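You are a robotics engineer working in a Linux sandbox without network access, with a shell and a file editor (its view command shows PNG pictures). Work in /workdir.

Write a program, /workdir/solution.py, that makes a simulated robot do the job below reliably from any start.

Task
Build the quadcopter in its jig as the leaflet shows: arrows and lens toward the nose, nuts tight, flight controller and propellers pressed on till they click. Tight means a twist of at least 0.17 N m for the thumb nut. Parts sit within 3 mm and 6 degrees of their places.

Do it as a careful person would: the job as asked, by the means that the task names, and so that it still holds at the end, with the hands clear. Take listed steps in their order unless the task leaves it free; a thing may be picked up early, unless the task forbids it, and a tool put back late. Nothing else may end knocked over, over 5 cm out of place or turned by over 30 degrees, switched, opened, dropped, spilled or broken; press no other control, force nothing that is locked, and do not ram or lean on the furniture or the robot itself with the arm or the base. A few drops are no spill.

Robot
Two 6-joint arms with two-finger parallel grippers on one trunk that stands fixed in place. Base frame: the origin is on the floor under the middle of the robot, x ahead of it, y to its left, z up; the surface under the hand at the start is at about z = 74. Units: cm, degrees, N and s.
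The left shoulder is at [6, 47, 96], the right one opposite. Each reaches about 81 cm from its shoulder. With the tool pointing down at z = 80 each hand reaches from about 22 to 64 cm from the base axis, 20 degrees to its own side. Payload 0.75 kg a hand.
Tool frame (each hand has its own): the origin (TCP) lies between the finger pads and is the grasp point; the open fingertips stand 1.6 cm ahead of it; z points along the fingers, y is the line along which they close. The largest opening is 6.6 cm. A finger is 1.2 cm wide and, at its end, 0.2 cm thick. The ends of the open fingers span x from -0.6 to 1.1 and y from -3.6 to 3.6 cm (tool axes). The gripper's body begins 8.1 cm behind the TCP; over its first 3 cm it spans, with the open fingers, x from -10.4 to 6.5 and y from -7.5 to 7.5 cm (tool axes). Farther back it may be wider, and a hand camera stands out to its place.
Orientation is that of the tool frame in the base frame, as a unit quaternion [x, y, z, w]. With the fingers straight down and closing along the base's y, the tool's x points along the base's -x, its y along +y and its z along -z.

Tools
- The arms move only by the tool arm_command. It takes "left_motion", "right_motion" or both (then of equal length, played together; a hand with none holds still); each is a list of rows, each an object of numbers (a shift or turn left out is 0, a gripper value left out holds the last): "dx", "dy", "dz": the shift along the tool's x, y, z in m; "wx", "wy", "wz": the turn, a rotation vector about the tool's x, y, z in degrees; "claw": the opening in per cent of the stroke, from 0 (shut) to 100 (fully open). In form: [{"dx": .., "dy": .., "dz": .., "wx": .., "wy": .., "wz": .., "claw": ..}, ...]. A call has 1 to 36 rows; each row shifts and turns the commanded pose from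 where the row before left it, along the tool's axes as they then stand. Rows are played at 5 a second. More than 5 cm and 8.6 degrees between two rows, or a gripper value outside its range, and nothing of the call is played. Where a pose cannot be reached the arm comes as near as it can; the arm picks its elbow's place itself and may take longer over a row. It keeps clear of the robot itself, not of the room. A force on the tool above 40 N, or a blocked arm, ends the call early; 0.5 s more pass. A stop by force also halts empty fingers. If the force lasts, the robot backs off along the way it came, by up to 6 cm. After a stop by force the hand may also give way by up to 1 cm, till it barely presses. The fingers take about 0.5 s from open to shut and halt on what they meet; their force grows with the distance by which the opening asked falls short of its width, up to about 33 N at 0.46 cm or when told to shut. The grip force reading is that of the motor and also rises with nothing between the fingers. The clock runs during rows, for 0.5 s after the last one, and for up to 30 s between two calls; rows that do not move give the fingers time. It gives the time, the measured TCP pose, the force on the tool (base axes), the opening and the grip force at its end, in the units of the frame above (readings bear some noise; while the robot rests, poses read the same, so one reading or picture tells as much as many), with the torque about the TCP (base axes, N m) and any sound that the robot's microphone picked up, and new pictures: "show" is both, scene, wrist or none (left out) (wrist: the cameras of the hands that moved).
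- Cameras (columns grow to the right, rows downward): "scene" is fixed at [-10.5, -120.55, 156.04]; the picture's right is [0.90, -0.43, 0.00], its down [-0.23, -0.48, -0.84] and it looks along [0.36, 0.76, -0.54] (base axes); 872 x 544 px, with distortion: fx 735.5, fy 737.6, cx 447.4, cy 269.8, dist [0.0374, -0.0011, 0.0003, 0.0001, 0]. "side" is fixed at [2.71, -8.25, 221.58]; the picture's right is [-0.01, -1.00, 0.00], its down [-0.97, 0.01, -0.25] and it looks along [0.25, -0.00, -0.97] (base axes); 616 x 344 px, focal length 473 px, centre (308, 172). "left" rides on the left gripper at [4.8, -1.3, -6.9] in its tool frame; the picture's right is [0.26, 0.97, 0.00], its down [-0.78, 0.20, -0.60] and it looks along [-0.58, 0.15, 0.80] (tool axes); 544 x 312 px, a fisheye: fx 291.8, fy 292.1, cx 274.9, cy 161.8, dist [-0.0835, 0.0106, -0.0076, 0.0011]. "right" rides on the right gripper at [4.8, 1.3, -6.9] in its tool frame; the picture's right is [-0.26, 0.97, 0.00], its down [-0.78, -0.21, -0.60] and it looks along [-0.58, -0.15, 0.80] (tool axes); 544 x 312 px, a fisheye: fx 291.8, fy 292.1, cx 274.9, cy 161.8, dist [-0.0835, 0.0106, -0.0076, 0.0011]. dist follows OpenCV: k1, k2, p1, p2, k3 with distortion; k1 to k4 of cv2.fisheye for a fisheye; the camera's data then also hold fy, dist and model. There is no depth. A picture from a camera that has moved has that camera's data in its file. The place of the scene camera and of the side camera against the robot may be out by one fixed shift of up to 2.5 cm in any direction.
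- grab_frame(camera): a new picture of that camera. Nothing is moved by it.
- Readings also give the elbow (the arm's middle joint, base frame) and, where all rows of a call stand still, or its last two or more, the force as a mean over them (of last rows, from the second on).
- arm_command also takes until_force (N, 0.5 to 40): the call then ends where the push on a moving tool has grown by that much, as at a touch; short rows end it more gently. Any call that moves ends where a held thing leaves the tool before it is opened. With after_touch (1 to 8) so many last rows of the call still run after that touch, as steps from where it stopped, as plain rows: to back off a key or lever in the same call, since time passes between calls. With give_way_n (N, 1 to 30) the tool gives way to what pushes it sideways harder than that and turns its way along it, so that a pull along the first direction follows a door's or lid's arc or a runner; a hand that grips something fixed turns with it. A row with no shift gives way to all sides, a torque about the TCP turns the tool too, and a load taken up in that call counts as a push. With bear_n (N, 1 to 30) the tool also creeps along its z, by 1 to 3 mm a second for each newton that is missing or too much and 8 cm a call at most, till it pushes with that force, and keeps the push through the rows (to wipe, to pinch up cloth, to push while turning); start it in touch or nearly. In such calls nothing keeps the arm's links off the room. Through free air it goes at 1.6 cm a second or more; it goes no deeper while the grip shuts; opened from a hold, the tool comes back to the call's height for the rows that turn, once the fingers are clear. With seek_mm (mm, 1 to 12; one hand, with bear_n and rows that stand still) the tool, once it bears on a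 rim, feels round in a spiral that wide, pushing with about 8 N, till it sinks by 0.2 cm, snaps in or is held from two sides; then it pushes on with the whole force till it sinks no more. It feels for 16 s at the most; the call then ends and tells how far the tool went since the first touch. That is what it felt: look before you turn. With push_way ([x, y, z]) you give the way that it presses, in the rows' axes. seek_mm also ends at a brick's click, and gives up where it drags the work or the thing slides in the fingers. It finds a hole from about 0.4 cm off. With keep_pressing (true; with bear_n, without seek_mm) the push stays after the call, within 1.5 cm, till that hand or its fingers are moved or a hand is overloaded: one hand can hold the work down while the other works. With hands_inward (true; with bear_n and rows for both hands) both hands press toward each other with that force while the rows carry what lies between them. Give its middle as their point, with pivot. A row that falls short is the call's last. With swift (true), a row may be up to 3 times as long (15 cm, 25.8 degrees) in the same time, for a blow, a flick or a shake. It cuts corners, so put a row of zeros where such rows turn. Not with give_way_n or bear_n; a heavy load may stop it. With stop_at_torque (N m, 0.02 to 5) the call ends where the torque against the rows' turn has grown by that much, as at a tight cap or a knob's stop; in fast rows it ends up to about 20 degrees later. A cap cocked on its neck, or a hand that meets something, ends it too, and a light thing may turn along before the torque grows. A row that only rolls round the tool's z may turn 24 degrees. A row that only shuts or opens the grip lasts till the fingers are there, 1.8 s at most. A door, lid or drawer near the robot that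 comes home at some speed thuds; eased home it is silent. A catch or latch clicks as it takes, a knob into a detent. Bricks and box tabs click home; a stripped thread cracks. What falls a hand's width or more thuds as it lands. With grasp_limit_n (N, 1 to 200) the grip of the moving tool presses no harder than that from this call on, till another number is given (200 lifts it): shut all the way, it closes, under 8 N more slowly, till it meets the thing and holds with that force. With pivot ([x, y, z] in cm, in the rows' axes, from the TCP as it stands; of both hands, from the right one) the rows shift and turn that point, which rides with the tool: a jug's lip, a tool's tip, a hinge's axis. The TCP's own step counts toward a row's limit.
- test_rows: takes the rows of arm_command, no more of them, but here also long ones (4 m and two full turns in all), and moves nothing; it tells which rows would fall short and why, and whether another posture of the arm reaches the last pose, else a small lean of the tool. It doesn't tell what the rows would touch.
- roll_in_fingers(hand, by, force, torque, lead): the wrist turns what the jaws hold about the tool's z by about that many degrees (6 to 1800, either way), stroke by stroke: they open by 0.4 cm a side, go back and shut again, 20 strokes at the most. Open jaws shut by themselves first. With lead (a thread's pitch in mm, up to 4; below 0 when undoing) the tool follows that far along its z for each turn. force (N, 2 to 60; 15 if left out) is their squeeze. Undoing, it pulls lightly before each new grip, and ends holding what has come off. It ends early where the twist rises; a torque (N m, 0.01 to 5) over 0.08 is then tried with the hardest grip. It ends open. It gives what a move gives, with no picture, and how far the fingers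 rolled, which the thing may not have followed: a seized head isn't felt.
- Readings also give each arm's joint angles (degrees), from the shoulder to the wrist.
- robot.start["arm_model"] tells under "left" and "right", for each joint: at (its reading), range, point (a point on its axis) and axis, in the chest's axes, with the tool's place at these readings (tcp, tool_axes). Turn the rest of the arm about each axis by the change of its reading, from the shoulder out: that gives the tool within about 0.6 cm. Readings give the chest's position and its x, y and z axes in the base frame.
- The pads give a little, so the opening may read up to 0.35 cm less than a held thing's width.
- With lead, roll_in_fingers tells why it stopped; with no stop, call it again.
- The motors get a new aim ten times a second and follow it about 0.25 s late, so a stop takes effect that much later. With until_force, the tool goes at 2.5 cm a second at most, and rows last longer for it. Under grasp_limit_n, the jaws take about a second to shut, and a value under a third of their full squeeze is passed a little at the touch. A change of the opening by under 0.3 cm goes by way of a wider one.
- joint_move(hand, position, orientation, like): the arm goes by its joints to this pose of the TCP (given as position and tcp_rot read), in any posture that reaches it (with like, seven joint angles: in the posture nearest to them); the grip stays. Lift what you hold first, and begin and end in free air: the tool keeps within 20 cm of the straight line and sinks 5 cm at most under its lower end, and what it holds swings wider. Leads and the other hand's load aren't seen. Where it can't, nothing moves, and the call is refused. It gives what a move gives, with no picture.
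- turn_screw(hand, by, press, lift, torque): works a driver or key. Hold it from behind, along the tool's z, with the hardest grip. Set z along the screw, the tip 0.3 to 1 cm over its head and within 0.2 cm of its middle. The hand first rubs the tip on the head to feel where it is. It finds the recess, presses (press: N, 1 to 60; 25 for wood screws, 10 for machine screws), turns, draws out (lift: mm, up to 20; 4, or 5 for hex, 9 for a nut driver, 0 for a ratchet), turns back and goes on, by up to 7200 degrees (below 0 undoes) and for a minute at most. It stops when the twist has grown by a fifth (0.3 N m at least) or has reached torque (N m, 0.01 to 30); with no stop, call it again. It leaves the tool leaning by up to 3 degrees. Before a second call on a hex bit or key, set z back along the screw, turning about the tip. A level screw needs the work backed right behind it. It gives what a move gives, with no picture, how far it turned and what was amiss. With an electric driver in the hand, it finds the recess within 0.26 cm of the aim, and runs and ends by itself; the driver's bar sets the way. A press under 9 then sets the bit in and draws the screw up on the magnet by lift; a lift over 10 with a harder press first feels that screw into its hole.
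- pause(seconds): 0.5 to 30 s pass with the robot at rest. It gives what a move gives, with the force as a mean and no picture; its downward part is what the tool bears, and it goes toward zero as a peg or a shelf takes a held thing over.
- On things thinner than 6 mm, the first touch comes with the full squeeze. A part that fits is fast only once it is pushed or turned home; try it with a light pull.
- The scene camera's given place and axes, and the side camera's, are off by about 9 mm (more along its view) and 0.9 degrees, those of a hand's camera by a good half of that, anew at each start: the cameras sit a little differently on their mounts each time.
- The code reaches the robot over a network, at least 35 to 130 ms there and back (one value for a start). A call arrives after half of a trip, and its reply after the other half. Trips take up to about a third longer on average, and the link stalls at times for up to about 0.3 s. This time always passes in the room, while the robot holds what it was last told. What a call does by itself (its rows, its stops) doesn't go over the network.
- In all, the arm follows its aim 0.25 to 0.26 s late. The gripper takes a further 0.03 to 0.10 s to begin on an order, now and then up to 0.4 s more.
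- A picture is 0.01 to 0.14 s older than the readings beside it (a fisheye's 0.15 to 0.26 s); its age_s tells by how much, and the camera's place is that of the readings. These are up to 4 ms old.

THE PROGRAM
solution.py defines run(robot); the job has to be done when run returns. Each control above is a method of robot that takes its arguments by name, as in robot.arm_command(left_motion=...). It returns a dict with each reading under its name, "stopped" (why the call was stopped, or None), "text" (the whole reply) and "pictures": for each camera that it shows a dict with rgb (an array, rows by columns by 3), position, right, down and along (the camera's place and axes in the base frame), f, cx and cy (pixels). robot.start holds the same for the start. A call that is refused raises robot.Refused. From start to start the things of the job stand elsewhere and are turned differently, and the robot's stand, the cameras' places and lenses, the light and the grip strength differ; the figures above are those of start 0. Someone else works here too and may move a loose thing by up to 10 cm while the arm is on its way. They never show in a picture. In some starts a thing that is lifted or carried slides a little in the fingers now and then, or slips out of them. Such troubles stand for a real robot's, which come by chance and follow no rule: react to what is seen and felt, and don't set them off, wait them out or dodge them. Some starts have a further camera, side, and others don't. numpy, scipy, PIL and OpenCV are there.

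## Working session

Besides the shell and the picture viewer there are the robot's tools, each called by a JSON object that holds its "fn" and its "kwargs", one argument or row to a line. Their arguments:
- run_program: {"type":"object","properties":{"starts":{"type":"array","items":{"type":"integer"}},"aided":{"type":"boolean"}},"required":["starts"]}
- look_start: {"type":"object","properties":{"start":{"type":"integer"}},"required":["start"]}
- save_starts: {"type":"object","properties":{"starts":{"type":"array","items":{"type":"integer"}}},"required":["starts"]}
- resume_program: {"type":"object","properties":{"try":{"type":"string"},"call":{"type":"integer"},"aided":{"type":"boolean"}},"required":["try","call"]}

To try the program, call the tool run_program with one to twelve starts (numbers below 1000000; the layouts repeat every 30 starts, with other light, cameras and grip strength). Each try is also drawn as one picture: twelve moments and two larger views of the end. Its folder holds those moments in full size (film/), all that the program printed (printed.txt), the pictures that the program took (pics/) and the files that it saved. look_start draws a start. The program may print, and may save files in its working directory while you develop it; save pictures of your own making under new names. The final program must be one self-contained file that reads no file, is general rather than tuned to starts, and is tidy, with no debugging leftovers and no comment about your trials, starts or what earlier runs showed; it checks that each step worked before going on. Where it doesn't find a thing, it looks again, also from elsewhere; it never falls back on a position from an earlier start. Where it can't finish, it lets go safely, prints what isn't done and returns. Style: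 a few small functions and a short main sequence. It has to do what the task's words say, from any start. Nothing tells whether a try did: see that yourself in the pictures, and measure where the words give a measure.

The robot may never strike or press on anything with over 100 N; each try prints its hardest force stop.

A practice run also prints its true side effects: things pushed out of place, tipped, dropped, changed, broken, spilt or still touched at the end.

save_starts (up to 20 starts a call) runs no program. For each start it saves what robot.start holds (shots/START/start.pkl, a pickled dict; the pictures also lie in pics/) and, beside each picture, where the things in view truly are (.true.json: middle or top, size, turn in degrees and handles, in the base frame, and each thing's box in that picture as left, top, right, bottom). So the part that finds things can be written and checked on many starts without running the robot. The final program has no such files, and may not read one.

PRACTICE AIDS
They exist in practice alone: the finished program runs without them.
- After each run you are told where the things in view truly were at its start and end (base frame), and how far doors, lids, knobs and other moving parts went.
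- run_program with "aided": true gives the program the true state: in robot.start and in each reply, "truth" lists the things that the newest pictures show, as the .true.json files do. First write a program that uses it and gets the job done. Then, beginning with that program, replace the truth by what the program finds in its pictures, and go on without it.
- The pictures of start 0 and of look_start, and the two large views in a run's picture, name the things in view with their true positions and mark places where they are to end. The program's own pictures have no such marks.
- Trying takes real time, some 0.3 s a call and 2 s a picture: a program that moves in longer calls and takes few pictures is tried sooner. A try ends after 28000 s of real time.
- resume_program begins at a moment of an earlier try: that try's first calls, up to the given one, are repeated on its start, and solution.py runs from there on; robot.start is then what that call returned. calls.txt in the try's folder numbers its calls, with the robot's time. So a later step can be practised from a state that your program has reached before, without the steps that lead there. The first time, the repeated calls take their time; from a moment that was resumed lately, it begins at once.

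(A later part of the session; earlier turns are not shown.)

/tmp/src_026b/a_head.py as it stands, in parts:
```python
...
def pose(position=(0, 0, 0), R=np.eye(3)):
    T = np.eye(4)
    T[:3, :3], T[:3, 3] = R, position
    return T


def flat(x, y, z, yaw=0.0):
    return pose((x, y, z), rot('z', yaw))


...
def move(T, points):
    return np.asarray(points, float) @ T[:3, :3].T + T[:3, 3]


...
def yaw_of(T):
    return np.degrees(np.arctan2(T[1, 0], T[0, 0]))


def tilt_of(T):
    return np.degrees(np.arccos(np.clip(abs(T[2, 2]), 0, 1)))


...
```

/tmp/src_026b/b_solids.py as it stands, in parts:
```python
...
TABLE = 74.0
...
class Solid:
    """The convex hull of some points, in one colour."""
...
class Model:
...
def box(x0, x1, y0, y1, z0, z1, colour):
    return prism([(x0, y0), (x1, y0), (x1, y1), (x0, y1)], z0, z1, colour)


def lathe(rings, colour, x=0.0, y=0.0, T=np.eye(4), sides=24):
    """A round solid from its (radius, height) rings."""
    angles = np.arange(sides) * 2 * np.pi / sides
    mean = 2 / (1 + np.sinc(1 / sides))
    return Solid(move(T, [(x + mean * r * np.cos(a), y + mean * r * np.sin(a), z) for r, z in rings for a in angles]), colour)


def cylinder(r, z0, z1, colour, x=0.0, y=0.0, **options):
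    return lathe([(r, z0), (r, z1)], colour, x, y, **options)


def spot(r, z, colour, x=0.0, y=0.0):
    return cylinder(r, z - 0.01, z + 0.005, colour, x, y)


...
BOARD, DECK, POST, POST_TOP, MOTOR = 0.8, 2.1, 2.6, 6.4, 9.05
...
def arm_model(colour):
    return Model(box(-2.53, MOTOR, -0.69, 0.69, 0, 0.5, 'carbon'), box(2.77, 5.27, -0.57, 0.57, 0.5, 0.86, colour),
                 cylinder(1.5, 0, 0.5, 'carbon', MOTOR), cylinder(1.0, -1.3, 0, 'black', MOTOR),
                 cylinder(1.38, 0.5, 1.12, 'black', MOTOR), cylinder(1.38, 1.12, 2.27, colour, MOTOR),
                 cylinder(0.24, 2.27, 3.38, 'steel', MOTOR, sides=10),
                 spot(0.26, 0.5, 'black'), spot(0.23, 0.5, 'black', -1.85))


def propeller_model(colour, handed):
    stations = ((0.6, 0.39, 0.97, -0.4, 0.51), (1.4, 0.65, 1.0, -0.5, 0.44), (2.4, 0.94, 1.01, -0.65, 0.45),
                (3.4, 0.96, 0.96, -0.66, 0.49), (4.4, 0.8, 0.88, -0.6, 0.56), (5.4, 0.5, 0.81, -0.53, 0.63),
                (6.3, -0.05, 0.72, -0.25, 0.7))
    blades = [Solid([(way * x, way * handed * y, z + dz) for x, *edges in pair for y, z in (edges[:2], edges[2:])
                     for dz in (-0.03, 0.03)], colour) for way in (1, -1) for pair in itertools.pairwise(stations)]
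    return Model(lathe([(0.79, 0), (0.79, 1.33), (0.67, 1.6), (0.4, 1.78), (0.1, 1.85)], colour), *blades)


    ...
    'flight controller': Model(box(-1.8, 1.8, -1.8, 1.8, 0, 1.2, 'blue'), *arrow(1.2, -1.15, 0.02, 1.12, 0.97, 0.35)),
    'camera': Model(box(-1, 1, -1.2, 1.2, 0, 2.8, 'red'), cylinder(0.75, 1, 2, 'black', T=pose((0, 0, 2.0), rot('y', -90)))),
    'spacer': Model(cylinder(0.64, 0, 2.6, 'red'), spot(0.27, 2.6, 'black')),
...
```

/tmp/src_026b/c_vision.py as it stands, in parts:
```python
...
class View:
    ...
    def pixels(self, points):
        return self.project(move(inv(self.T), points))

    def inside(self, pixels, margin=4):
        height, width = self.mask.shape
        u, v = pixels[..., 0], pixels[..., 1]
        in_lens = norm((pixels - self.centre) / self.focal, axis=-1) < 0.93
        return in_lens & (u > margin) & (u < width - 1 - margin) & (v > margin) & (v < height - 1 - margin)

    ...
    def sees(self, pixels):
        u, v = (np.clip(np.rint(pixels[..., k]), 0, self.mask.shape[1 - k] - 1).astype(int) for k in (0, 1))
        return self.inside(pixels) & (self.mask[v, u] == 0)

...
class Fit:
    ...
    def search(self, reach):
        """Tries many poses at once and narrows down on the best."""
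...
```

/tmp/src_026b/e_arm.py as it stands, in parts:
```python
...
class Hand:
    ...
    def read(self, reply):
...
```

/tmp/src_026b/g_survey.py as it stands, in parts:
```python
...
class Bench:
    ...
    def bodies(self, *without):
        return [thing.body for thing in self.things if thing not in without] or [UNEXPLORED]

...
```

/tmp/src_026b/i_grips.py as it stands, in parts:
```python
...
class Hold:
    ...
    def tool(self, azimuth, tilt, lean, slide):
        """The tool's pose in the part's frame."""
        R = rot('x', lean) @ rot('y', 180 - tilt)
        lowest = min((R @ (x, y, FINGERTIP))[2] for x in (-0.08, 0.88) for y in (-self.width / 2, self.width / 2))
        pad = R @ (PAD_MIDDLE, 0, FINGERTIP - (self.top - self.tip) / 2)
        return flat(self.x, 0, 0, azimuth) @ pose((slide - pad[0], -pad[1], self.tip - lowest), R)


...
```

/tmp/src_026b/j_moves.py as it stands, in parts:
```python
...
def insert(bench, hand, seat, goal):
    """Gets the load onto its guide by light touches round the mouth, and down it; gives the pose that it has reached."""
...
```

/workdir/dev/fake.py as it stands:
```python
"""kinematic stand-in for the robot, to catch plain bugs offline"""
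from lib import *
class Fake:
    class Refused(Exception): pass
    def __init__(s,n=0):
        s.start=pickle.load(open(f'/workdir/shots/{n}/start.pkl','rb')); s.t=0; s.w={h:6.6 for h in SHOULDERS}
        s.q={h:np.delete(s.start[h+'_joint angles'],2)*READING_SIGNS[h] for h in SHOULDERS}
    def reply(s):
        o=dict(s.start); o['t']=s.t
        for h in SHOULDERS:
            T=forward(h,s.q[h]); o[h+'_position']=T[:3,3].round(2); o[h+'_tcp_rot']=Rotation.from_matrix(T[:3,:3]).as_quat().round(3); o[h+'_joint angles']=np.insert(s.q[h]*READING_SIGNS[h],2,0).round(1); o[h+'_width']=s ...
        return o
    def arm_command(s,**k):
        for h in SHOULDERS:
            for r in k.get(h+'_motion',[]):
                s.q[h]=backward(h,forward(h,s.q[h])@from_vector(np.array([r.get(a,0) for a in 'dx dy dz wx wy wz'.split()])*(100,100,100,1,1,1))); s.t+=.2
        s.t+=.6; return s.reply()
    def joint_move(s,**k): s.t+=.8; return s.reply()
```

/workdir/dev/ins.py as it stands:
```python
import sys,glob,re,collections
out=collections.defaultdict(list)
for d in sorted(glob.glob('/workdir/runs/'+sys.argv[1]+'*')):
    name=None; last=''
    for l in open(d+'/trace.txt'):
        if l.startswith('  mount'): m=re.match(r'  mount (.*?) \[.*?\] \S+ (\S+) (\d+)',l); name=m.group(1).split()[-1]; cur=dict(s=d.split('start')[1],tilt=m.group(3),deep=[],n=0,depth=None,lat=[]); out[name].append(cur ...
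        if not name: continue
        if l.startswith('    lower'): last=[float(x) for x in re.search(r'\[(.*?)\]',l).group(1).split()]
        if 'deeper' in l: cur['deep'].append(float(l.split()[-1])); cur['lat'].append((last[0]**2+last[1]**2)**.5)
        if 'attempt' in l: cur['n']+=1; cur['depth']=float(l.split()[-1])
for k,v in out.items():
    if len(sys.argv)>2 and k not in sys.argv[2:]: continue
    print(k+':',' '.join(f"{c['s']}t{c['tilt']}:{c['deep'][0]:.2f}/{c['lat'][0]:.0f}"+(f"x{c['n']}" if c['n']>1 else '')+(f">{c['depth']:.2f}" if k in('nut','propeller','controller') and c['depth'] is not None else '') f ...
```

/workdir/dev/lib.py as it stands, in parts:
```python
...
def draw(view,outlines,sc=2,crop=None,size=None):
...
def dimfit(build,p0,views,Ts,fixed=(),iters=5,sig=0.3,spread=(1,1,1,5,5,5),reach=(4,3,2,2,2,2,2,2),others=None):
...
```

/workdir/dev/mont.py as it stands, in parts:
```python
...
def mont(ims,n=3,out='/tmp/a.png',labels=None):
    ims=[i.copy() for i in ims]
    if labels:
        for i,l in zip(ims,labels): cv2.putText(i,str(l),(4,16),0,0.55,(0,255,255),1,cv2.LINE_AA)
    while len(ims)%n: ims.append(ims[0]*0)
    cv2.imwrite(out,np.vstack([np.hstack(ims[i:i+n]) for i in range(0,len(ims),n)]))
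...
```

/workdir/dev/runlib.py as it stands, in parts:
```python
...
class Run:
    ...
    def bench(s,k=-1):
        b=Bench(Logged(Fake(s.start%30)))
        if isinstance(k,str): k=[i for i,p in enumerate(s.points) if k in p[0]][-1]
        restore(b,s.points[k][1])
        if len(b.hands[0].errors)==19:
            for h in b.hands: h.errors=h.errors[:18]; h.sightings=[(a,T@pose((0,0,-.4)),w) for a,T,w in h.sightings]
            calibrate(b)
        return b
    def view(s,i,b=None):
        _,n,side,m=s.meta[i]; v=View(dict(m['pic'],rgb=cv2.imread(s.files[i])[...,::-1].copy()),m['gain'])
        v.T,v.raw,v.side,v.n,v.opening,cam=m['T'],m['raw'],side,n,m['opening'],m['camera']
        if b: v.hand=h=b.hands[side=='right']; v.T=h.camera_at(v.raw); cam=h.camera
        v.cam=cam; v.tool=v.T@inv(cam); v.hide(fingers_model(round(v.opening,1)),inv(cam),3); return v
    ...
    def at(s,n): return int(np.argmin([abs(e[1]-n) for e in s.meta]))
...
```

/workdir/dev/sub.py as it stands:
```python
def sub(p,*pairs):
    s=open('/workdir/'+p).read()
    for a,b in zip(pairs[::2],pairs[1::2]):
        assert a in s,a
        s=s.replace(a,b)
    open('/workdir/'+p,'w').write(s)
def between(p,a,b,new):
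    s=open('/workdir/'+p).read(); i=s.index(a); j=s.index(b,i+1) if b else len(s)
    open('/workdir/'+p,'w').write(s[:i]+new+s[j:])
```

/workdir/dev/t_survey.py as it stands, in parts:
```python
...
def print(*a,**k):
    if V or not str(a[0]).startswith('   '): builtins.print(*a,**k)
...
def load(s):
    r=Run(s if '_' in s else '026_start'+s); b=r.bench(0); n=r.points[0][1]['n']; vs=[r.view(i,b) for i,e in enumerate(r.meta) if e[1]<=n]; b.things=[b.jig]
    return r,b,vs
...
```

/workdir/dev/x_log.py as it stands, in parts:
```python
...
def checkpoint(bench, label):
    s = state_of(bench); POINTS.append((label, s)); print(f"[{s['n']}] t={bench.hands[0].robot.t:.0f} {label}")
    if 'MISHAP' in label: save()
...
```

View /tmp/a.png

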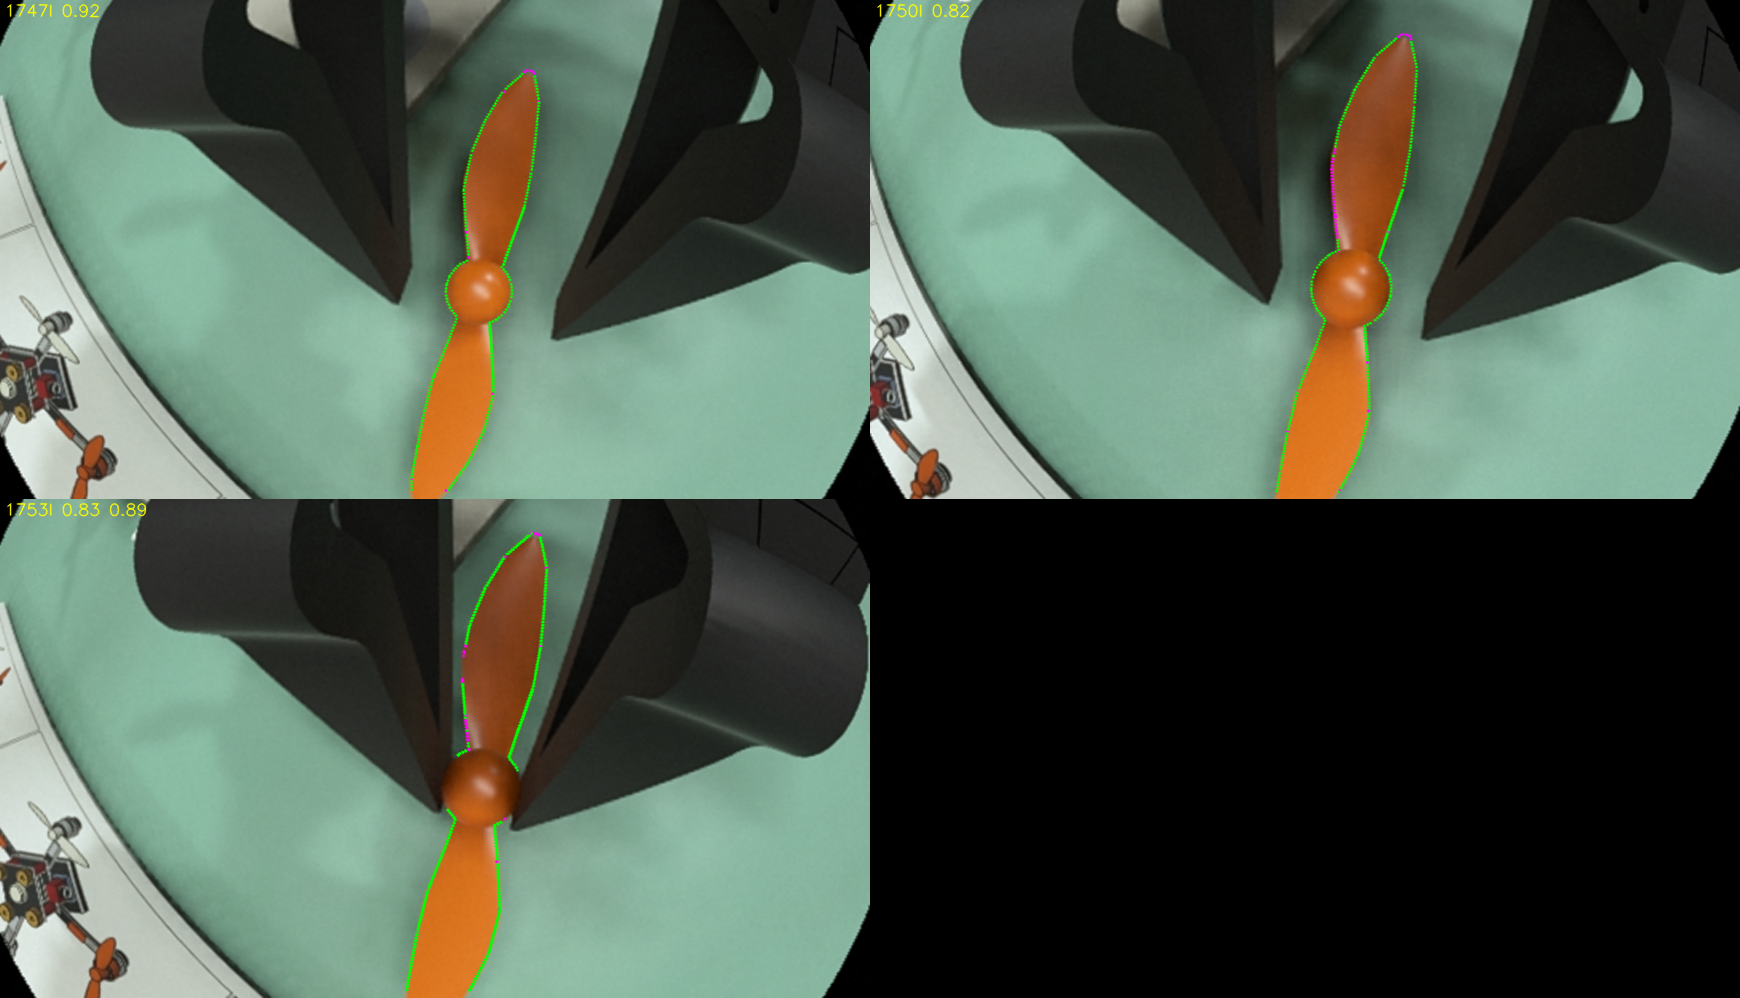

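```bash
cd /workdir; cat > dev/picks.py <<'E'
"""collects the close views of resting parts: /tmp/picks.pkl"""
import sys; sys.path.insert(0,'/workdir/dev')
from runlib import *
out=[]
for d in sorted(glob.glob('/workdir/runs/026_*')):
    r=Run(d); pts=[(l,s['n']) for l,s in r.points]; n0=pts[0][1]
    for k,(l,n) in enumerate(pts):
        if not l.startswith('picked'): continue
        name=l[7:]; fits=[e for e in r.log if e[0]=='fit' and pts[k-1][1]<e[1]<=n and e[3]['names']==[name]]
        ns=sorted({e[1] for e in fits})[-4:-1]
        for j,m in enumerate(ns):
            f=[e for e in fits if e[1]==m][-1][3]; out.append(dict(run=d,name=name,i=r.at(m),n=m,j=j,T=f['body'],score=f['score'],cam=r.meta[r.at(m)][3]['T'],k=k-1))
pickle.dump(out,open('/tmp/picks.pkl','wb'))
for name in dict.fromkeys(o['name'] for o in out):
    for j in (0,2):
        z=np.array([o['T'][2,3]-TABLE for o in out if o['name']==name and o['j']==j]); sc=[o['score'] for o in out if o['name']==name and o['j']==j]
        if 'arm' in name: z=np.array([move(o['T'],(MOTOR,0,-1.3))[2]-TABLE for o in out if o['name']==name and o['j']==j])
        print(name,j,len(z),'z',np.percentile(z,(10,30,50,70,90)).round(2),'score',np.percentile(sc,(0,10,50)).round(2))
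E
python3 dev/picks.py; python3 dev/ins.py 026 | cut -c1-200 | tail -30
```

```text
silver arm 0 24 z [0.09 0.15 0.25 0.45 0.66] score [0.64 0.66 0.81]
silver arm 2 24 z [-0.04  0.1   0.15  0.24  0.36] score [0.49 0.53 0.63]
orange arm 0 26 z [-0.04  0.12  0.18  0.27  0.47] score [0.45 0.49 0.73]
orange arm 2 26 z [-0.04  0.08  0.16  0.2   0.38] score [0.44 0.47 0.66]
power board 0 10 z [-0.09 -0.02  0.01  0.05  0.09] score [0.69 0.73 0.8 ]
power board 2 10 z [-0.09 -0.02 -0.01  0.08  0.1 ] score [0.55 0.61 0.7 ]
flight controller 0 11 z [-0.14 -0.1  -0.07 -0.04 -0.01] score [0.88 0.92 0.96]
flight controller 2 11 z [-0.16 -0.07 -0.05  0.01  0.06] score [0.76 0.77 0.88]
camera 0 10 z [-0.31 -0.25 -0.2  -0.14 -0.08] score [0.49 0.5  0.7 ]
camera 2 10 z [-0.25 -0.23 -0.17 -0.16 -0.07] score [0.44 0.49 0.59]
spacer 0 40 z [-0.25 -0.15 -0.09 -0.03  0.19] score [0.41 0.5  0.71]
spacer 2 40 z [-0.13 -0.04 -0.    0.07  0.19] score [0.49 0.58 0.7 ]
top plate 0 10 z [-0.1  -0.03 -0.01  0.01  0.11] score [0.77 0.8  0.92]
top plate 2 10 z [-0.09 -0.05 -0.01  0.03  0.06] score [0.68 0.71 0.84]
nut 0 37 z [-0.12 -0.05 -0.03  0.03  0.12] score [0.38 0.59 0.76]
nut 2 37 z [-0.06 -0.01  0.06  0.09  0.13] score [0.32 0.44 0.66]
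white propeller 0 16 z [0.18 0.36 0.46 0.56 0.66] score [0.67 0.8  0.88]
white propeller 2 16 z [0.21 0.32 0.39 0.46 0.54] score [0.64 0.73 0.81]
orange propeller 0 14 z [0.05 0.11 0.23 0.35 0.46] score [0.76 0.79 0.86]
orange propeller 2 14 z [0.18 0.28 0.33 0.37 0.43] score [0.6  0.69 0.82]
arm: 31t0:.01/2 32t0:-.02/1 32t0:.01/1 32t7:-.08/1x2 32t7:-.12/1 33t0:.11/1x5 33t19:-.03/2 33t24:.04/2 33t7:-.13/2x3 34t0:-.15/1 34t0:-.09/2x5 34t0:.02/1 34t7:.02/1x5 35t0:.19/1 35t0:.10/2x48 35t0:.02
board: 32t0:-.01/1x4 33t7:.02/1 34t7:-.04/2 39t7:.04/2 43t7:-.04/1 50t7:.02/1x3 52t19:.03/1 55t7:-.02/1 57t19:.02/2x3 59t7:-.04/2x2
controller: 32t0:.07/0>.35 33t19:-.01/1x3>.38 34t0:.07/1>.36 39t7:.05/2>.38 43t0:.03/2x3>.35 50t7:.04/1x8>.36 52t34:-.01/1x48>-.00 52t19:.04/2>.33 55t7:.05/2>.37 57t19:.06/2x5>.34 59t7:.01/1>.36
camera: 32t29:.07/2 33t7:.23/1x2 34t7:.24/2x4 39t0:.08/1 43t0:.02/1 50t7:.22/1 52t19:.18/2 55t0:.11/2 57t7:.12/2 59t0:.22/2x3
spacer: 32t39:-.00/2x6 32t46:-.01/2x5 32t0:-.08/1 32t0:-.07/1 33t0:.12/2x2 33t7:-.05/2 33t19:-.05/2 33t29:-.04/3x2 34t19:.07/2 34t24:.06/2x2 34t39:.01/2 34t29:.05/1x2 39t24:.04/1x5 39t29:-.14/2x10 39t
plate: 32t46:-.02/2 33t13:.03/1x2 34t29:.02/1 39t34:.02/1 43t7:.02/1x2 50t7:-.00/1x2 52t24:.02/1x2 55t7:.01/1 57t13:-.02/3x2 59t7:.04/2x3
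nut: 32t0:-.08/1>.23 32t29:-.07/1>.22 32t39:-.08/2>.24 32t0:-.03/1>.23 33t7:.00/1>.26 33t13:.16/3x48>-.04 33t0:-.65/4x48>.06 33t0:-.15/1x48>-.02 33t0:-.22/2x48>-.44 39t13:-.16/2x11>.17 39t24:-.03/1x4>
propeller: 32t19:-.19/2x10>.93 32t13:-.14/3>.92 32t46:.00/2x21>.98 32t24:-.14/2>.95 43t0:-.28/2>.97 43t0:-.16/2x2>.93 43t39:-.06/1x48>-.00 43t43:-.02/2x10>.89 43t13:-.18/2x2>.95 50t0:-.29/2>.96 50t7:-
```

```bash
cd /workdir; cat > dev/pickshow.py <<'E'
import sys; sys.path.insert(0,'/workdir/dev')
from runlib import *
P=pickle.load(open('/tmp/picks.pkl','rb')); name=sys.argv[1]; js=eval(sys.argv[2]); sl=eval('slice('+sys.argv[3]+')'); half=int(sys.argv[4]); R={}; ims=[]; lab=[]
for o in [o for o in P if name in o['name'] and o['j'] in js][sl]:
    r=R.setdefault(o['run'],None) or Run(o['run']); R[o['run']]=r; v=r.view(o['i']); m=MODELS[o['name']]
    f=Fit(v,[(m,o['T'])],o['T'],(.2,.2,.2,2,2,2),(),6,2.0); c=v.pixels(move(f.T,(m.low+m.high)/2)); sc=430/(2*half)
    ims.append(cv2.resize(draw(v,[f.last] if '-p' not in sys.argv else [],sc,(*c,half)),(430,430))); lab.append(f"{r.start} {o['n']} {f.score:.2f}")
mont(ims,4,labels=lab)
E
python3 dev/pickshow.py arm "(0,)" "0,48,6" 130
```

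```text
(no output)
```

View /tmp/a.png

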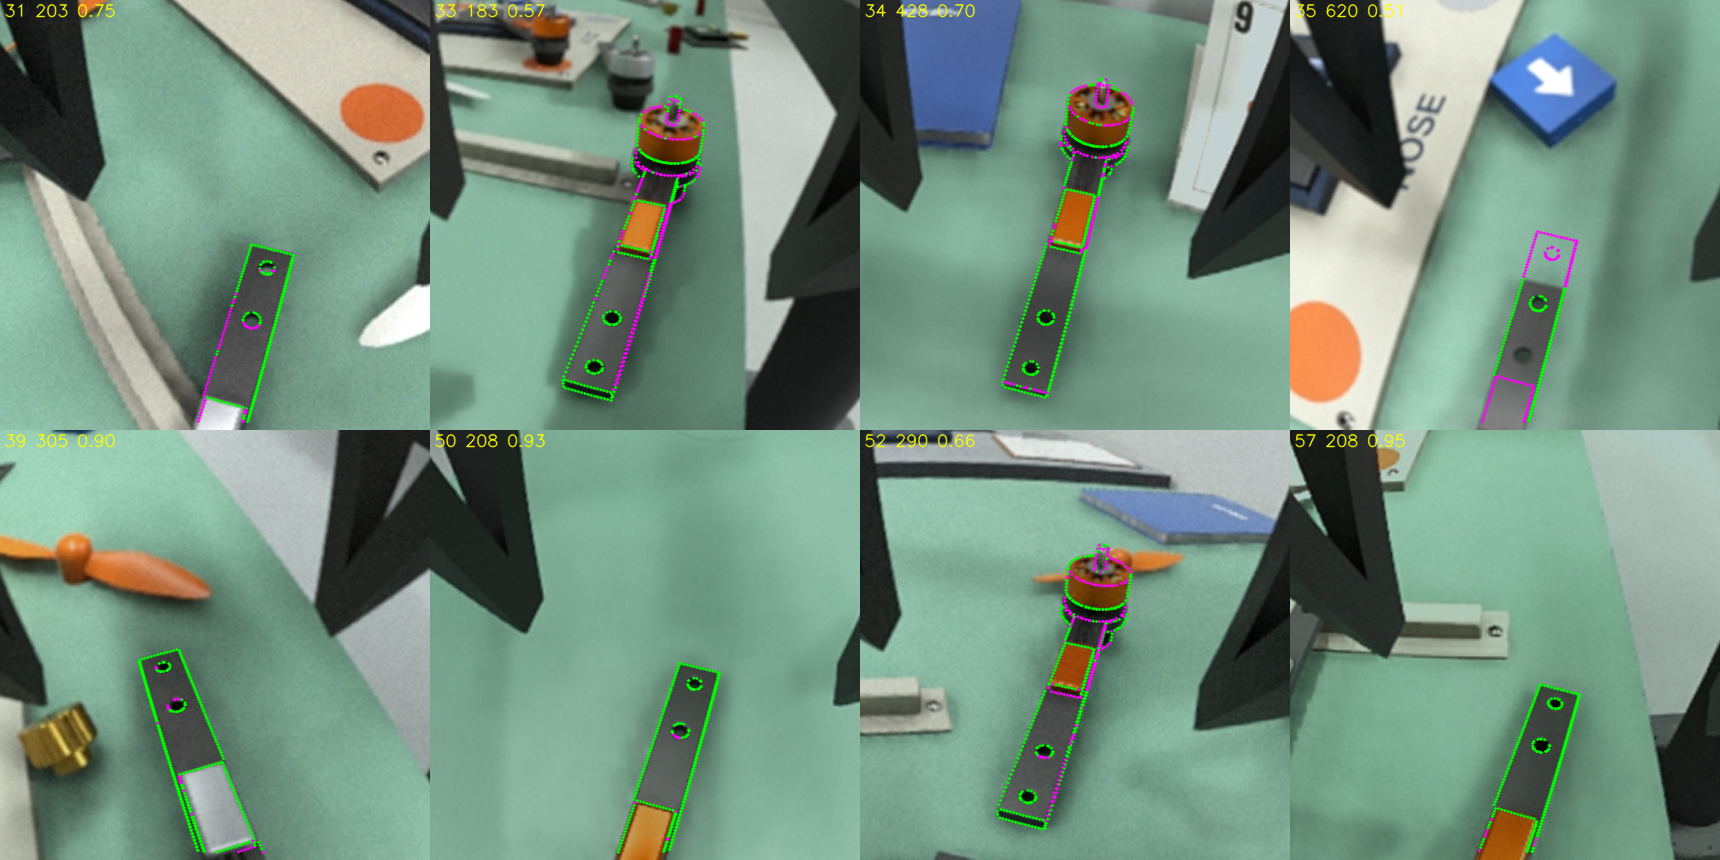

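```bash
cd /workdir; cat > dev/refit.py <<'E'
import sys; sys.path.insert(0,'/workdir/dev')
from runlib import *
P=pickle.load(open('/tmp/picks.pkl','rb')); R={}
def run_(d):
    if d not in R: R[d]=Run(d)
    return R[d]
def gather(name,rest,least=.55,js=(0,1,2),far=0):
    vs=[];Ts=[]
    for o in P:
        if name in o['name'] and o['j'] in js and o['score']>least:
            T=rest(o['T'])
            if T is not None: vs.append(run_(o['run']).view(o['i'])); Ts.append((T,o['T']))
    return vs,Ts
def level(T):
    return flat(*T[:2,3],TABLE,yaw_of(T)) if T[2,3]<TABLE+.68 and tilt_of(T)<4 else None
def prop(colour,handed):
    def build(p):
        st=[(p['X'] if k==6 else x,p[f'a{k}'],p[f'az{k}'],p[f'b{k}'],p[f'bz{k}']) for k,x in enumerate((0.6,1.4,2.4,3.4,4.4,5.4,6.3))]
        blades = [Solid([(way * x, way * handed * y, z + dz) for x, *edges in pair for y, z in (edges[:2], edges[2:]) for dz in (-0.03, 0.03)], colour) for way in (1, -1) for pair in itertools.pairwise(st)]
        return Model(lathe([(p['r'], 0), (p['r'], p['h1']), (p['r2'], 1.6), (p['r3'], 1.78), (0.1, 1.85)], colour), *blades)
    return build
if sys.argv[1]=='prop':
    st=((0.6, 0.39, 0.97, -0.4, 0.51), (1.4, 0.65, 1.0, -0.5, 0.44), (2.4, 0.94, 1.01, -0.65, 0.45),(3.4, 0.96, 0.96, -0.66, 0.49), (4.4, 0.8, 0.88, -0.6, 0.56), (5.4, 0.5, 0.81, -0.53, 0.63),(6.3, -0.05, 0.72, -0.25, 0.7))
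    p0=dict(r=.79,h1=1.33,r2=.67,r3=.4,X=6.3)
    for k,s in enumerate(st): p0.update({f'a{k}':s[1],f'az{k}':s[2],f'b{k}':s[3],f'bz{k}':s[4]})
    c=sys.argv[2]; vs,Ts=gather(c+' prop',level); print(len(vs))
    # start from the pose that keeps the picture the same
    T1=[]
    for v,(T,F) in zip(vs,Ts):
        m=move(F,(0,0,.8)); w=m-v.T[:3,3]; q=m+w*(TABLE+.8-m[2])/w[2]; T1.append(flat(*q[:2],TABLE,yaw_of(F)))
    p,T2=dimfit(prop(c,1 if c=='orange' else -1),p0,vs,T1,iters=8,spread=(.4,.4,.07,1,.7,5),reach=(6,5,4,3,3,2,2,2))
    print('z',np.percentile([T[2,3]-TABLE for T in T2],(10,50,90)))
E
(python3 dev/refit.py prop orange > /tmp/o1 2>&1 &  python3 dev/refit.py prop white > /tmp/o2 2>&1; wait); cat /tmp/o1 /tmp/o2
```

```text
39
rms 0.258 r=0.789±0.004, h1=1.477±0.023, r2=0.703±0.022, r3=0.560±0.021, X=6.347±0.036, a0=0.417±0.012, az0=1.040±0.029, b0=-0.427±0.010, bz0=0.583±0.044, a1=0.670±0.016, az1=1.065±0.019, b1=-0.516±0.014, bz1=0.518±0.031, a2=0.964±0.024, az2=1.088±0.020, b2=-0.672±0.023, bz2=0.504±0.028, a3=1.003±0.032, az3=1.037±0.025, b3=-0.683±0.031, bz3=0.546±0.028, a4=0.857±0.040, az4=0.933±0.033, b4=-0.635±0.041, bz4=0.602±0.032, a5=0.533±0.051, az5=0.961±0.033, b5=-0.556±0.050, bz5=0.728±0.039, a6=0.017±0.062, az6=0.811±0.036, b6=-0.328±0.061, bz6=0.742±0.046
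z [-0.038  0.003  0.056]
45
rms 0.254 r=0.811±0.003, h1=1.510±0.018, r2=0.670±0.300, r3=0.588±0.017, X=6.371±0.027, a0=0.420±0.011, az0=1.008±0.025, b0=-0.433±0.009, bz0=0.555±0.046, a1=0.676±0.014, az1=1.051±0.016, b1=-0.526±0.013, bz1=0.496±0.028, a2=0.965±0.022, az2=1.062±0.016, b2=-0.682±0.021, bz2=0.490±0.025, a3=1.014±0.028, az3=1.028±0.021, b3=-0.697±0.028, bz3=0.541±0.023, a4=0.869±0.036, az4=0.935±0.027, b4=-0.648±0.036, bz4=0.600±0.025, a5=0.552±0.046, az5=0.942±0.026, b5=-0.572±0.044, bz5=0.716±0.027, a6=0.010±0.055, az6=0.821±0.025, b6=-0.343±0.054, bz6=0.772±0.026
z [-0.037 -0.006  0.056]
```

```bash
cd /workdir; python3 - <<'E'
import sys; sys.path.insert(0,'/workdir/dev')
from sub import *
sub('src/b_solids.py','''    stations = ((0.6, 0.39, 0.97, -0.4, 0.51), (1.4, 0.65, 1.0, -0.5, 0.44), (2.4, 0.94, 1.01, -0.65, 0.45),
                (3.4, 0.96, 0.96, -0.66, 0.49), (4.4, 0.8, 0.88, -0.6, 0.56), (5.4, 0.5, 0.81, -0.53, 0.63),
                (6.3, -0.05, 0.72, -0.25, 0.7))''','''    stations = ((0.6, 0.42, 1.02, -0.43, 0.57), (1.4, 0.67, 1.06, -0.52, 0.51), (2.4, 0.965, 1.075, -0.68, 0.5),
                (3.4, 1.01, 1.03, -0.69, 0.54), (4.4, 0.865, 0.96, -0.64, 0.6), (5.4, 0.545, 0.92, -0.565, 0.72),
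                (6.36, 0.01, 0.82, -0.335, 0.76))''','lathe([(0.79, 0), (0.79, 1.33), (0.67, 1.6), (0.4, 1.78), (0.1, 1.85)], colour)','lathe([(0.8, 0), (0.8, 1.49), (0.57, 1.78), (0.1, 1.87)], colour)')
E
cat >> dev/refit.py <<'E'
def same_picture(v,T,F,point):
    m=move(F,point); w=m-v.T[:3,3]; q=m+w*(move(T,point)[2]-m[2])/w[2]; return pose(q-move(T,point))@T
if sys.argv[1]=='arm':
    c=sys.argv[2]; colour='anodised' if c=='orange' else 'silver'
    def rest(T):
        pitch=np.degrees(np.arcsin(T[2,0]))
        if abs(pitch-6.75)<1.8: return flat(*T[:2,3],TABLE,yaw_of(T))@ON_TABLE['arm']
        if abs(pitch)<1.3: return flat(*T[:2,3],TABLE+1.3,yaw_of(T))
    def build(p):
        M=p['M']
        return Model(box(-p['tail'], M, -p['w'], p['w'], 0, p['t'], 'carbon'), box(p['e0'], p['e1'], -p['ew'], p['ew'], p['t'], p['eh'], colour),
                 cylinder(p['r0'], 0, p['t'], 'carbon', M), cylinder(p['rf'], -1.3, 0, 'black', M),
                 cylinder(p['r1'], p['t'], p['h1'], 'black', M), cylinder(p['r2'], p['h1'], p['h2'], colour, M),
                 cylinder(p['rs'], p['h2'], p['h3'], 'steel', M, sides=10), spot(p['s0'], p['t'], 'black'), spot(p['s1'], p['t'], 'black', -p['sx']))
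    p0=dict(M=9.05,tail=2.53,w=.69,t=.5,e0=2.77,e1=5.27,ew=.57,eh=.86,r0=1.5,rf=1.,r1=1.38,h1=1.12,r2=1.38,h2=2.27,rs=.24,h3=3.38,s0=.26,s1=.23,sx=1.85)
    vs,Ts=gather(c+' arm',rest,.55); print(len(vs)); T1=[same_picture(v,T,F,(0,0,.5)) for v,(T,F) in zip(vs,Ts)]
    p,T2=dimfit(build,p0,vs,T1,iters=6,spread=(.4,.4,.07,.7,.4,5),reach=(4,3,3,2,2,2),fixed=('M',))
if sys.argv[1]=='camera':
    def build(p): return Model(box(-p['x'], p['x'], -p['y'], p['y'], 0, p['h'], 'red'), cylinder(p['r'], p['x'], p['l'], 'black', T=pose((0, 0, p['z']), rot('y', -90))))
    vs,Ts=gather('camera',level,.45); print(len(vs)); T1=[same_picture(v,T,F,(0,0,2.8)) for v,(T,F) in zip(vs,Ts)]
    p,T2=dimfit(build,dict(x=1,y=1.2,h=2.8,r=.75,l=2,z=2),vs,T1,iters=6,spread=(.4,.4,.07,.5,.5,5),reach=(4,3,3,2,2,2))
E
(python3 dev/refit.py arm orange > /tmp/o1 2>&1 &  (python3 dev/refit.py arm silver; python3 dev/refit.py camera) > /tmp/o2 2>&1; wait); cat /tmp/o1 /tmp/o2;  python3 dev/pickshow.py camera "(0,2)" "0,16,2" 55
```

```text
49
rms 0.29 tail=2.602±0.006, w=0.702±0.001, t=0.440±0.006, e0=2.808±0.007, e1=5.411±0.017, ew=0.582±0.002, eh=0.782±0.009, r0=1.483±0.008, rf=0.976±0.015, r1=1.397±0.009, h1=1.121±0.009, r2=1.384±0.005, h2=2.243±0.012, rs=0.247±0.011, h3=3.294±0.020, s0=0.255±0.003, s1=0.226±0.002, sx=1.902±0.006
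61
rms 0.313 tail=2.590±0.006, w=0.706±0.001, t=0.435±0.008, e0=2.802±0.006, e1=5.344±0.010, ew=0.582±0.002, eh=0.802±0.010, r0=1.478±0.007, rf=0.968±0.016, r1=1.399±0.007, h1=1.134±0.009, r2=1.384±0.005, h2=2.300±0.010, rs=0.252±0.008, h3=3.325±0.019, s0=0.264±0.002, s1=0.230±0.003, sx=1.897±0.006
29
rms 0.278 x=0.976±0.004, y=1.177±0.004, h=2.751±0.027, r=0.736±0.005, l=1.981±0.008, z=1.904±0.029
```

View /tmp/a.png

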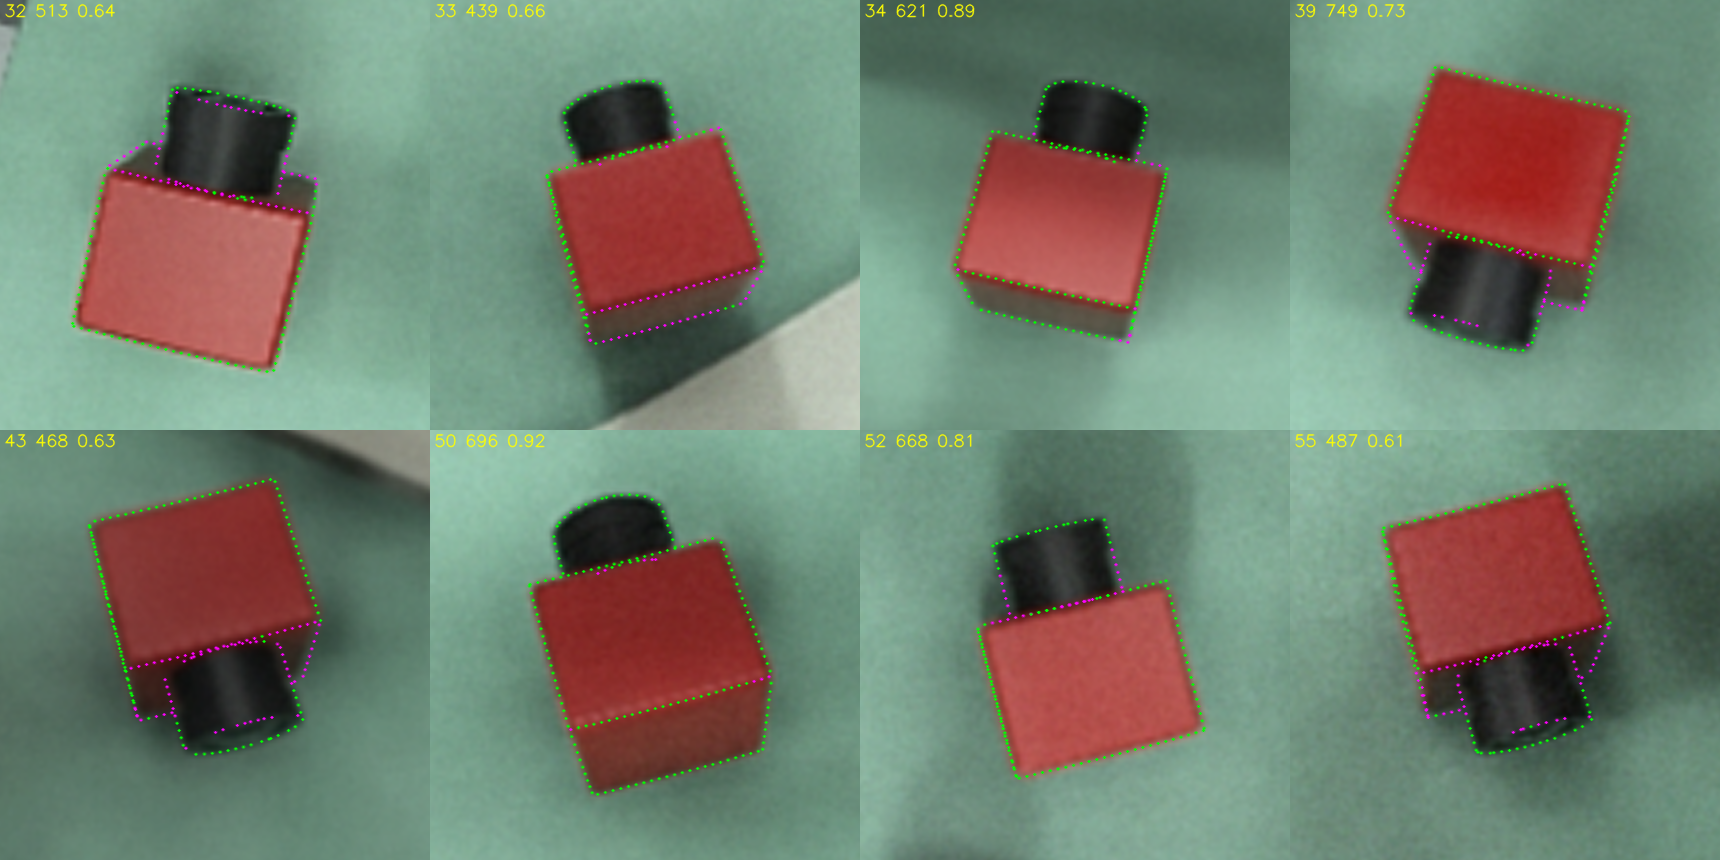

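```bash
cd /workdir; cat > /tmp/held.py <<'E'
import sys; sys.path.insert(0,'/workdir/dev')
from runlib import *
def arm2(colour,t=.45):
    return Model(box(-2.59, MOTOR, -0.703, 0.703, 0, t, 'carbon'), box(2.8, 5.37, -0.58, 0.58, t, 0.8, colour),
                 cylinder(1.48, 0, t, 'carbon', MOTOR), cylinder(0.98, -1.3, 0, 'black', MOTOR),
                 cylinder(1.39, t, 1.12, 'black', MOTOR), cylinder(1.385, 1.12, 2.27, colour, MOTOR),
                 cylinder(0.245, 2.27, 3.35, 'steel', MOTOR, sides=10), spot(0.26, t, 'black'), spot(0.23, t, 'black', -1.9))
NEW={'orange arm':arm2('anodised'),'silver arm':arm2('silver'),'orange propeller':MODELS['orange propeller'],'white propeller':MODELS['white propeller'],
 'camera':Model(box(-.98, .98, -1.18, 1.18, 0, 2.78, 'red'), cylinder(0.74, 1, 1.98, 'black', T=pose((0, 0, 1.95), rot('y', -90))))}
res={}
for d in sorted(glob.glob('/workdir/runs/026_*')):
    r=Run(d); tr=open(d+'/trace.txt').read()
    for l,s in r.points:
        if not l.startswith('picked') or l[7:] not in NEW: continue
        m=re.search(r'deeper by (\S+)',tr[tr.index(f"[{s['n']}] "):])
        if not m: continue
        f=[e for e in r.log if e[0]=='fit' and e[1]==s['n'] and e[3]['names']==[l[7:]]][-1][3]
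        v=r.view(r.at(s['n'])); g=Fit(v,[(NEW[l[7:]],f['body'])],v.tool@pose((PAD_MIDDLE,0,1.1)),(.3,.1,.3,1,2.5,1),(),6,2.0)
        T=g.T@g.bodies[0][1]; res.setdefault(l.split()[-1],[]).append((float(m.group(1)),T[2,3]-f['body'][2,3],g.score-f['score']))
for k,a in res.items():
    a=np.array(a); print(k,len(a),'old depth',np.percentile(a[:,0],(20,50,80)).round(2),'new depth',np.percentile(a[:,0]-a[:,1],(20,50,80)).round(2),'score gain',np.median(a[:,2]).round(3))
E
python3 /tmp/held.py
```

```text
arm 50 old depth [-0.05  0.02  0.06] new depth [0.01 0.04 0.12] score gain 0.013
camera 10 old depth [0.08 0.15 0.22] new depth [-0.03  0.02  0.06] score gain -0.017
propeller 30 old depth [-0.25 -0.17 -0.12] new depth [0.06 0.11 0.18] score gain 0.003
```

```bash
cd /workdir; python3 - <<'E'
import sys; sys.path.insert(0,'/workdir/dev')
from sub import *
between('src/b_solids.py','    return Model(box(-2.53, MOTOR','\n\ndef propeller_model','''    return Model(box(-2.59, MOTOR, -0.7, 0.7, 0, 0.45, 'carbon'), box(2.8, 5.37, -0.58, 0.58, 0.45, 0.8, colour),
                 cylinder(1.48, 0, 0.45, 'carbon', MOTOR), cylinder(0.98, -1.3, 0, 'black', MOTOR),
                 cylinder(1.39, 0.45, 1.12, 'black', MOTOR), cylinder(1.39, 1.12, 2.27, colour, MOTOR),
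                 cylinder(0.245, 2.27, 3.35, 'steel', MOTOR, sides=10),
                 spot(0.26, 0.45, 'black'), spot(0.23, 0.45, 'black', -1.9))
''')
sub('src/b_solids.py',"Model(box(-1, 1, -1.2, 1.2, 0, 2.8, 'red'), cylinder(0.75, 1, 2, 'black', T=pose((0, 0, 2.0), rot('y', -90))))","Model(box(-0.98, 0.98, -1.18, 1.18, 0, 2.78, 'red'), cylinder(0.74, 0.98, 1.98, 'black', T=pose((0, 0, 1.95), rot('y', -90))))")
E
python3 dev/ins.py 026 nut; grep -n "picked nut" runs/026_start33/trace.txt | head; cat > /tmp/nutv.py <<'E'
import sys; sys.path.insert(0,'/workdir/dev')
from runlib import *
c=[]
for s in (55,59,43):
    r=Run(f'026_start{s}'); b=r.bench(0)
    for i,e in enumerate(r.meta):
        if e[1]>900: break
        for t in b.things:
            if t.name=='nut':
                w=e[3]['T'][:3,3]-t.T[:3,3]; el=np.degrees(np.arcsin(w[2]/norm(w)))
                if el<33 and norm(w)<24:
                    v=r.view(i); p=v.pixels(t.middle)
                    if v.sees(p) and v.inside(p,20): c.append((norm(w),el,v,t,p))
c.sort(key=lambda a:a[0]); ims=[]
for d,el,v,t,p in c[:8]:
    f=Fit(v,[t.body],t.T,(.3,.3,.1,.3,.3,.01),(),10,2.0); ims.append(cv2.resize(draw(v,[f.last],8,(*v.pixels(move(f.T,(0,0,.8))),27)),(430,430)))
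mont(ims,4,labels=[f'{d:.0f} cm {el:.0f} deg' for d,el,*_ in c[:8]])
E
python3 /tmp/nutv.py
```

```text
nut: 32t0:-.08/1>.23 32t29:-.07/1>.22 32t39:-.08/2>.24 32t0:-.03/1>.23 33t7:.00/1>.26 33t13:.16/3x48>-.04 33t0:-.65/4x48>.06 33t0:-.15/1x48>-.02 33t0:-.22/2x48>-.44 39t13:-.16/2x11>.17 39t24:-.03/1x4>.24 39t34:-.02/3>.23 39t34:-.07/2>.22 43t0:.03/1>.23 43t7:-.03/2x2>.25 43t7:.01/1>.23 43t13:-.01/1>.21 50t0:-.01/1x2>.26 50t7:.01/1>.22 50t7:.11/1x9>.23 50t13:-.05/0x5>.23 52t7:.05/1>.22 52t13:-.04/1x2>.25 52t24:-.06/2>.23 52t34:.14/2x10>.23 55t0:-.05/1>.27 55t7:-.03/1x2>.23 55t7:-.03/1>.22 55t13:-.03/1>.26 57t0:.01/1x3>.25 57t13:-.02/1>.23 57t13:-.02/2>.23 57t24:.04/2x2>.20 59t0:.02/1x2>.25 59t7:.00/0x2>.24 59t7:-.05/1>.25 59t19:.13/1>.23
398:[649] t=910 picked nut
484:[919] t=1233 picked nut
660:[1108] t=1427 picked nut
868:[1616] t=2084 picked nut
1040:[1801] t=2261 picked nut
```

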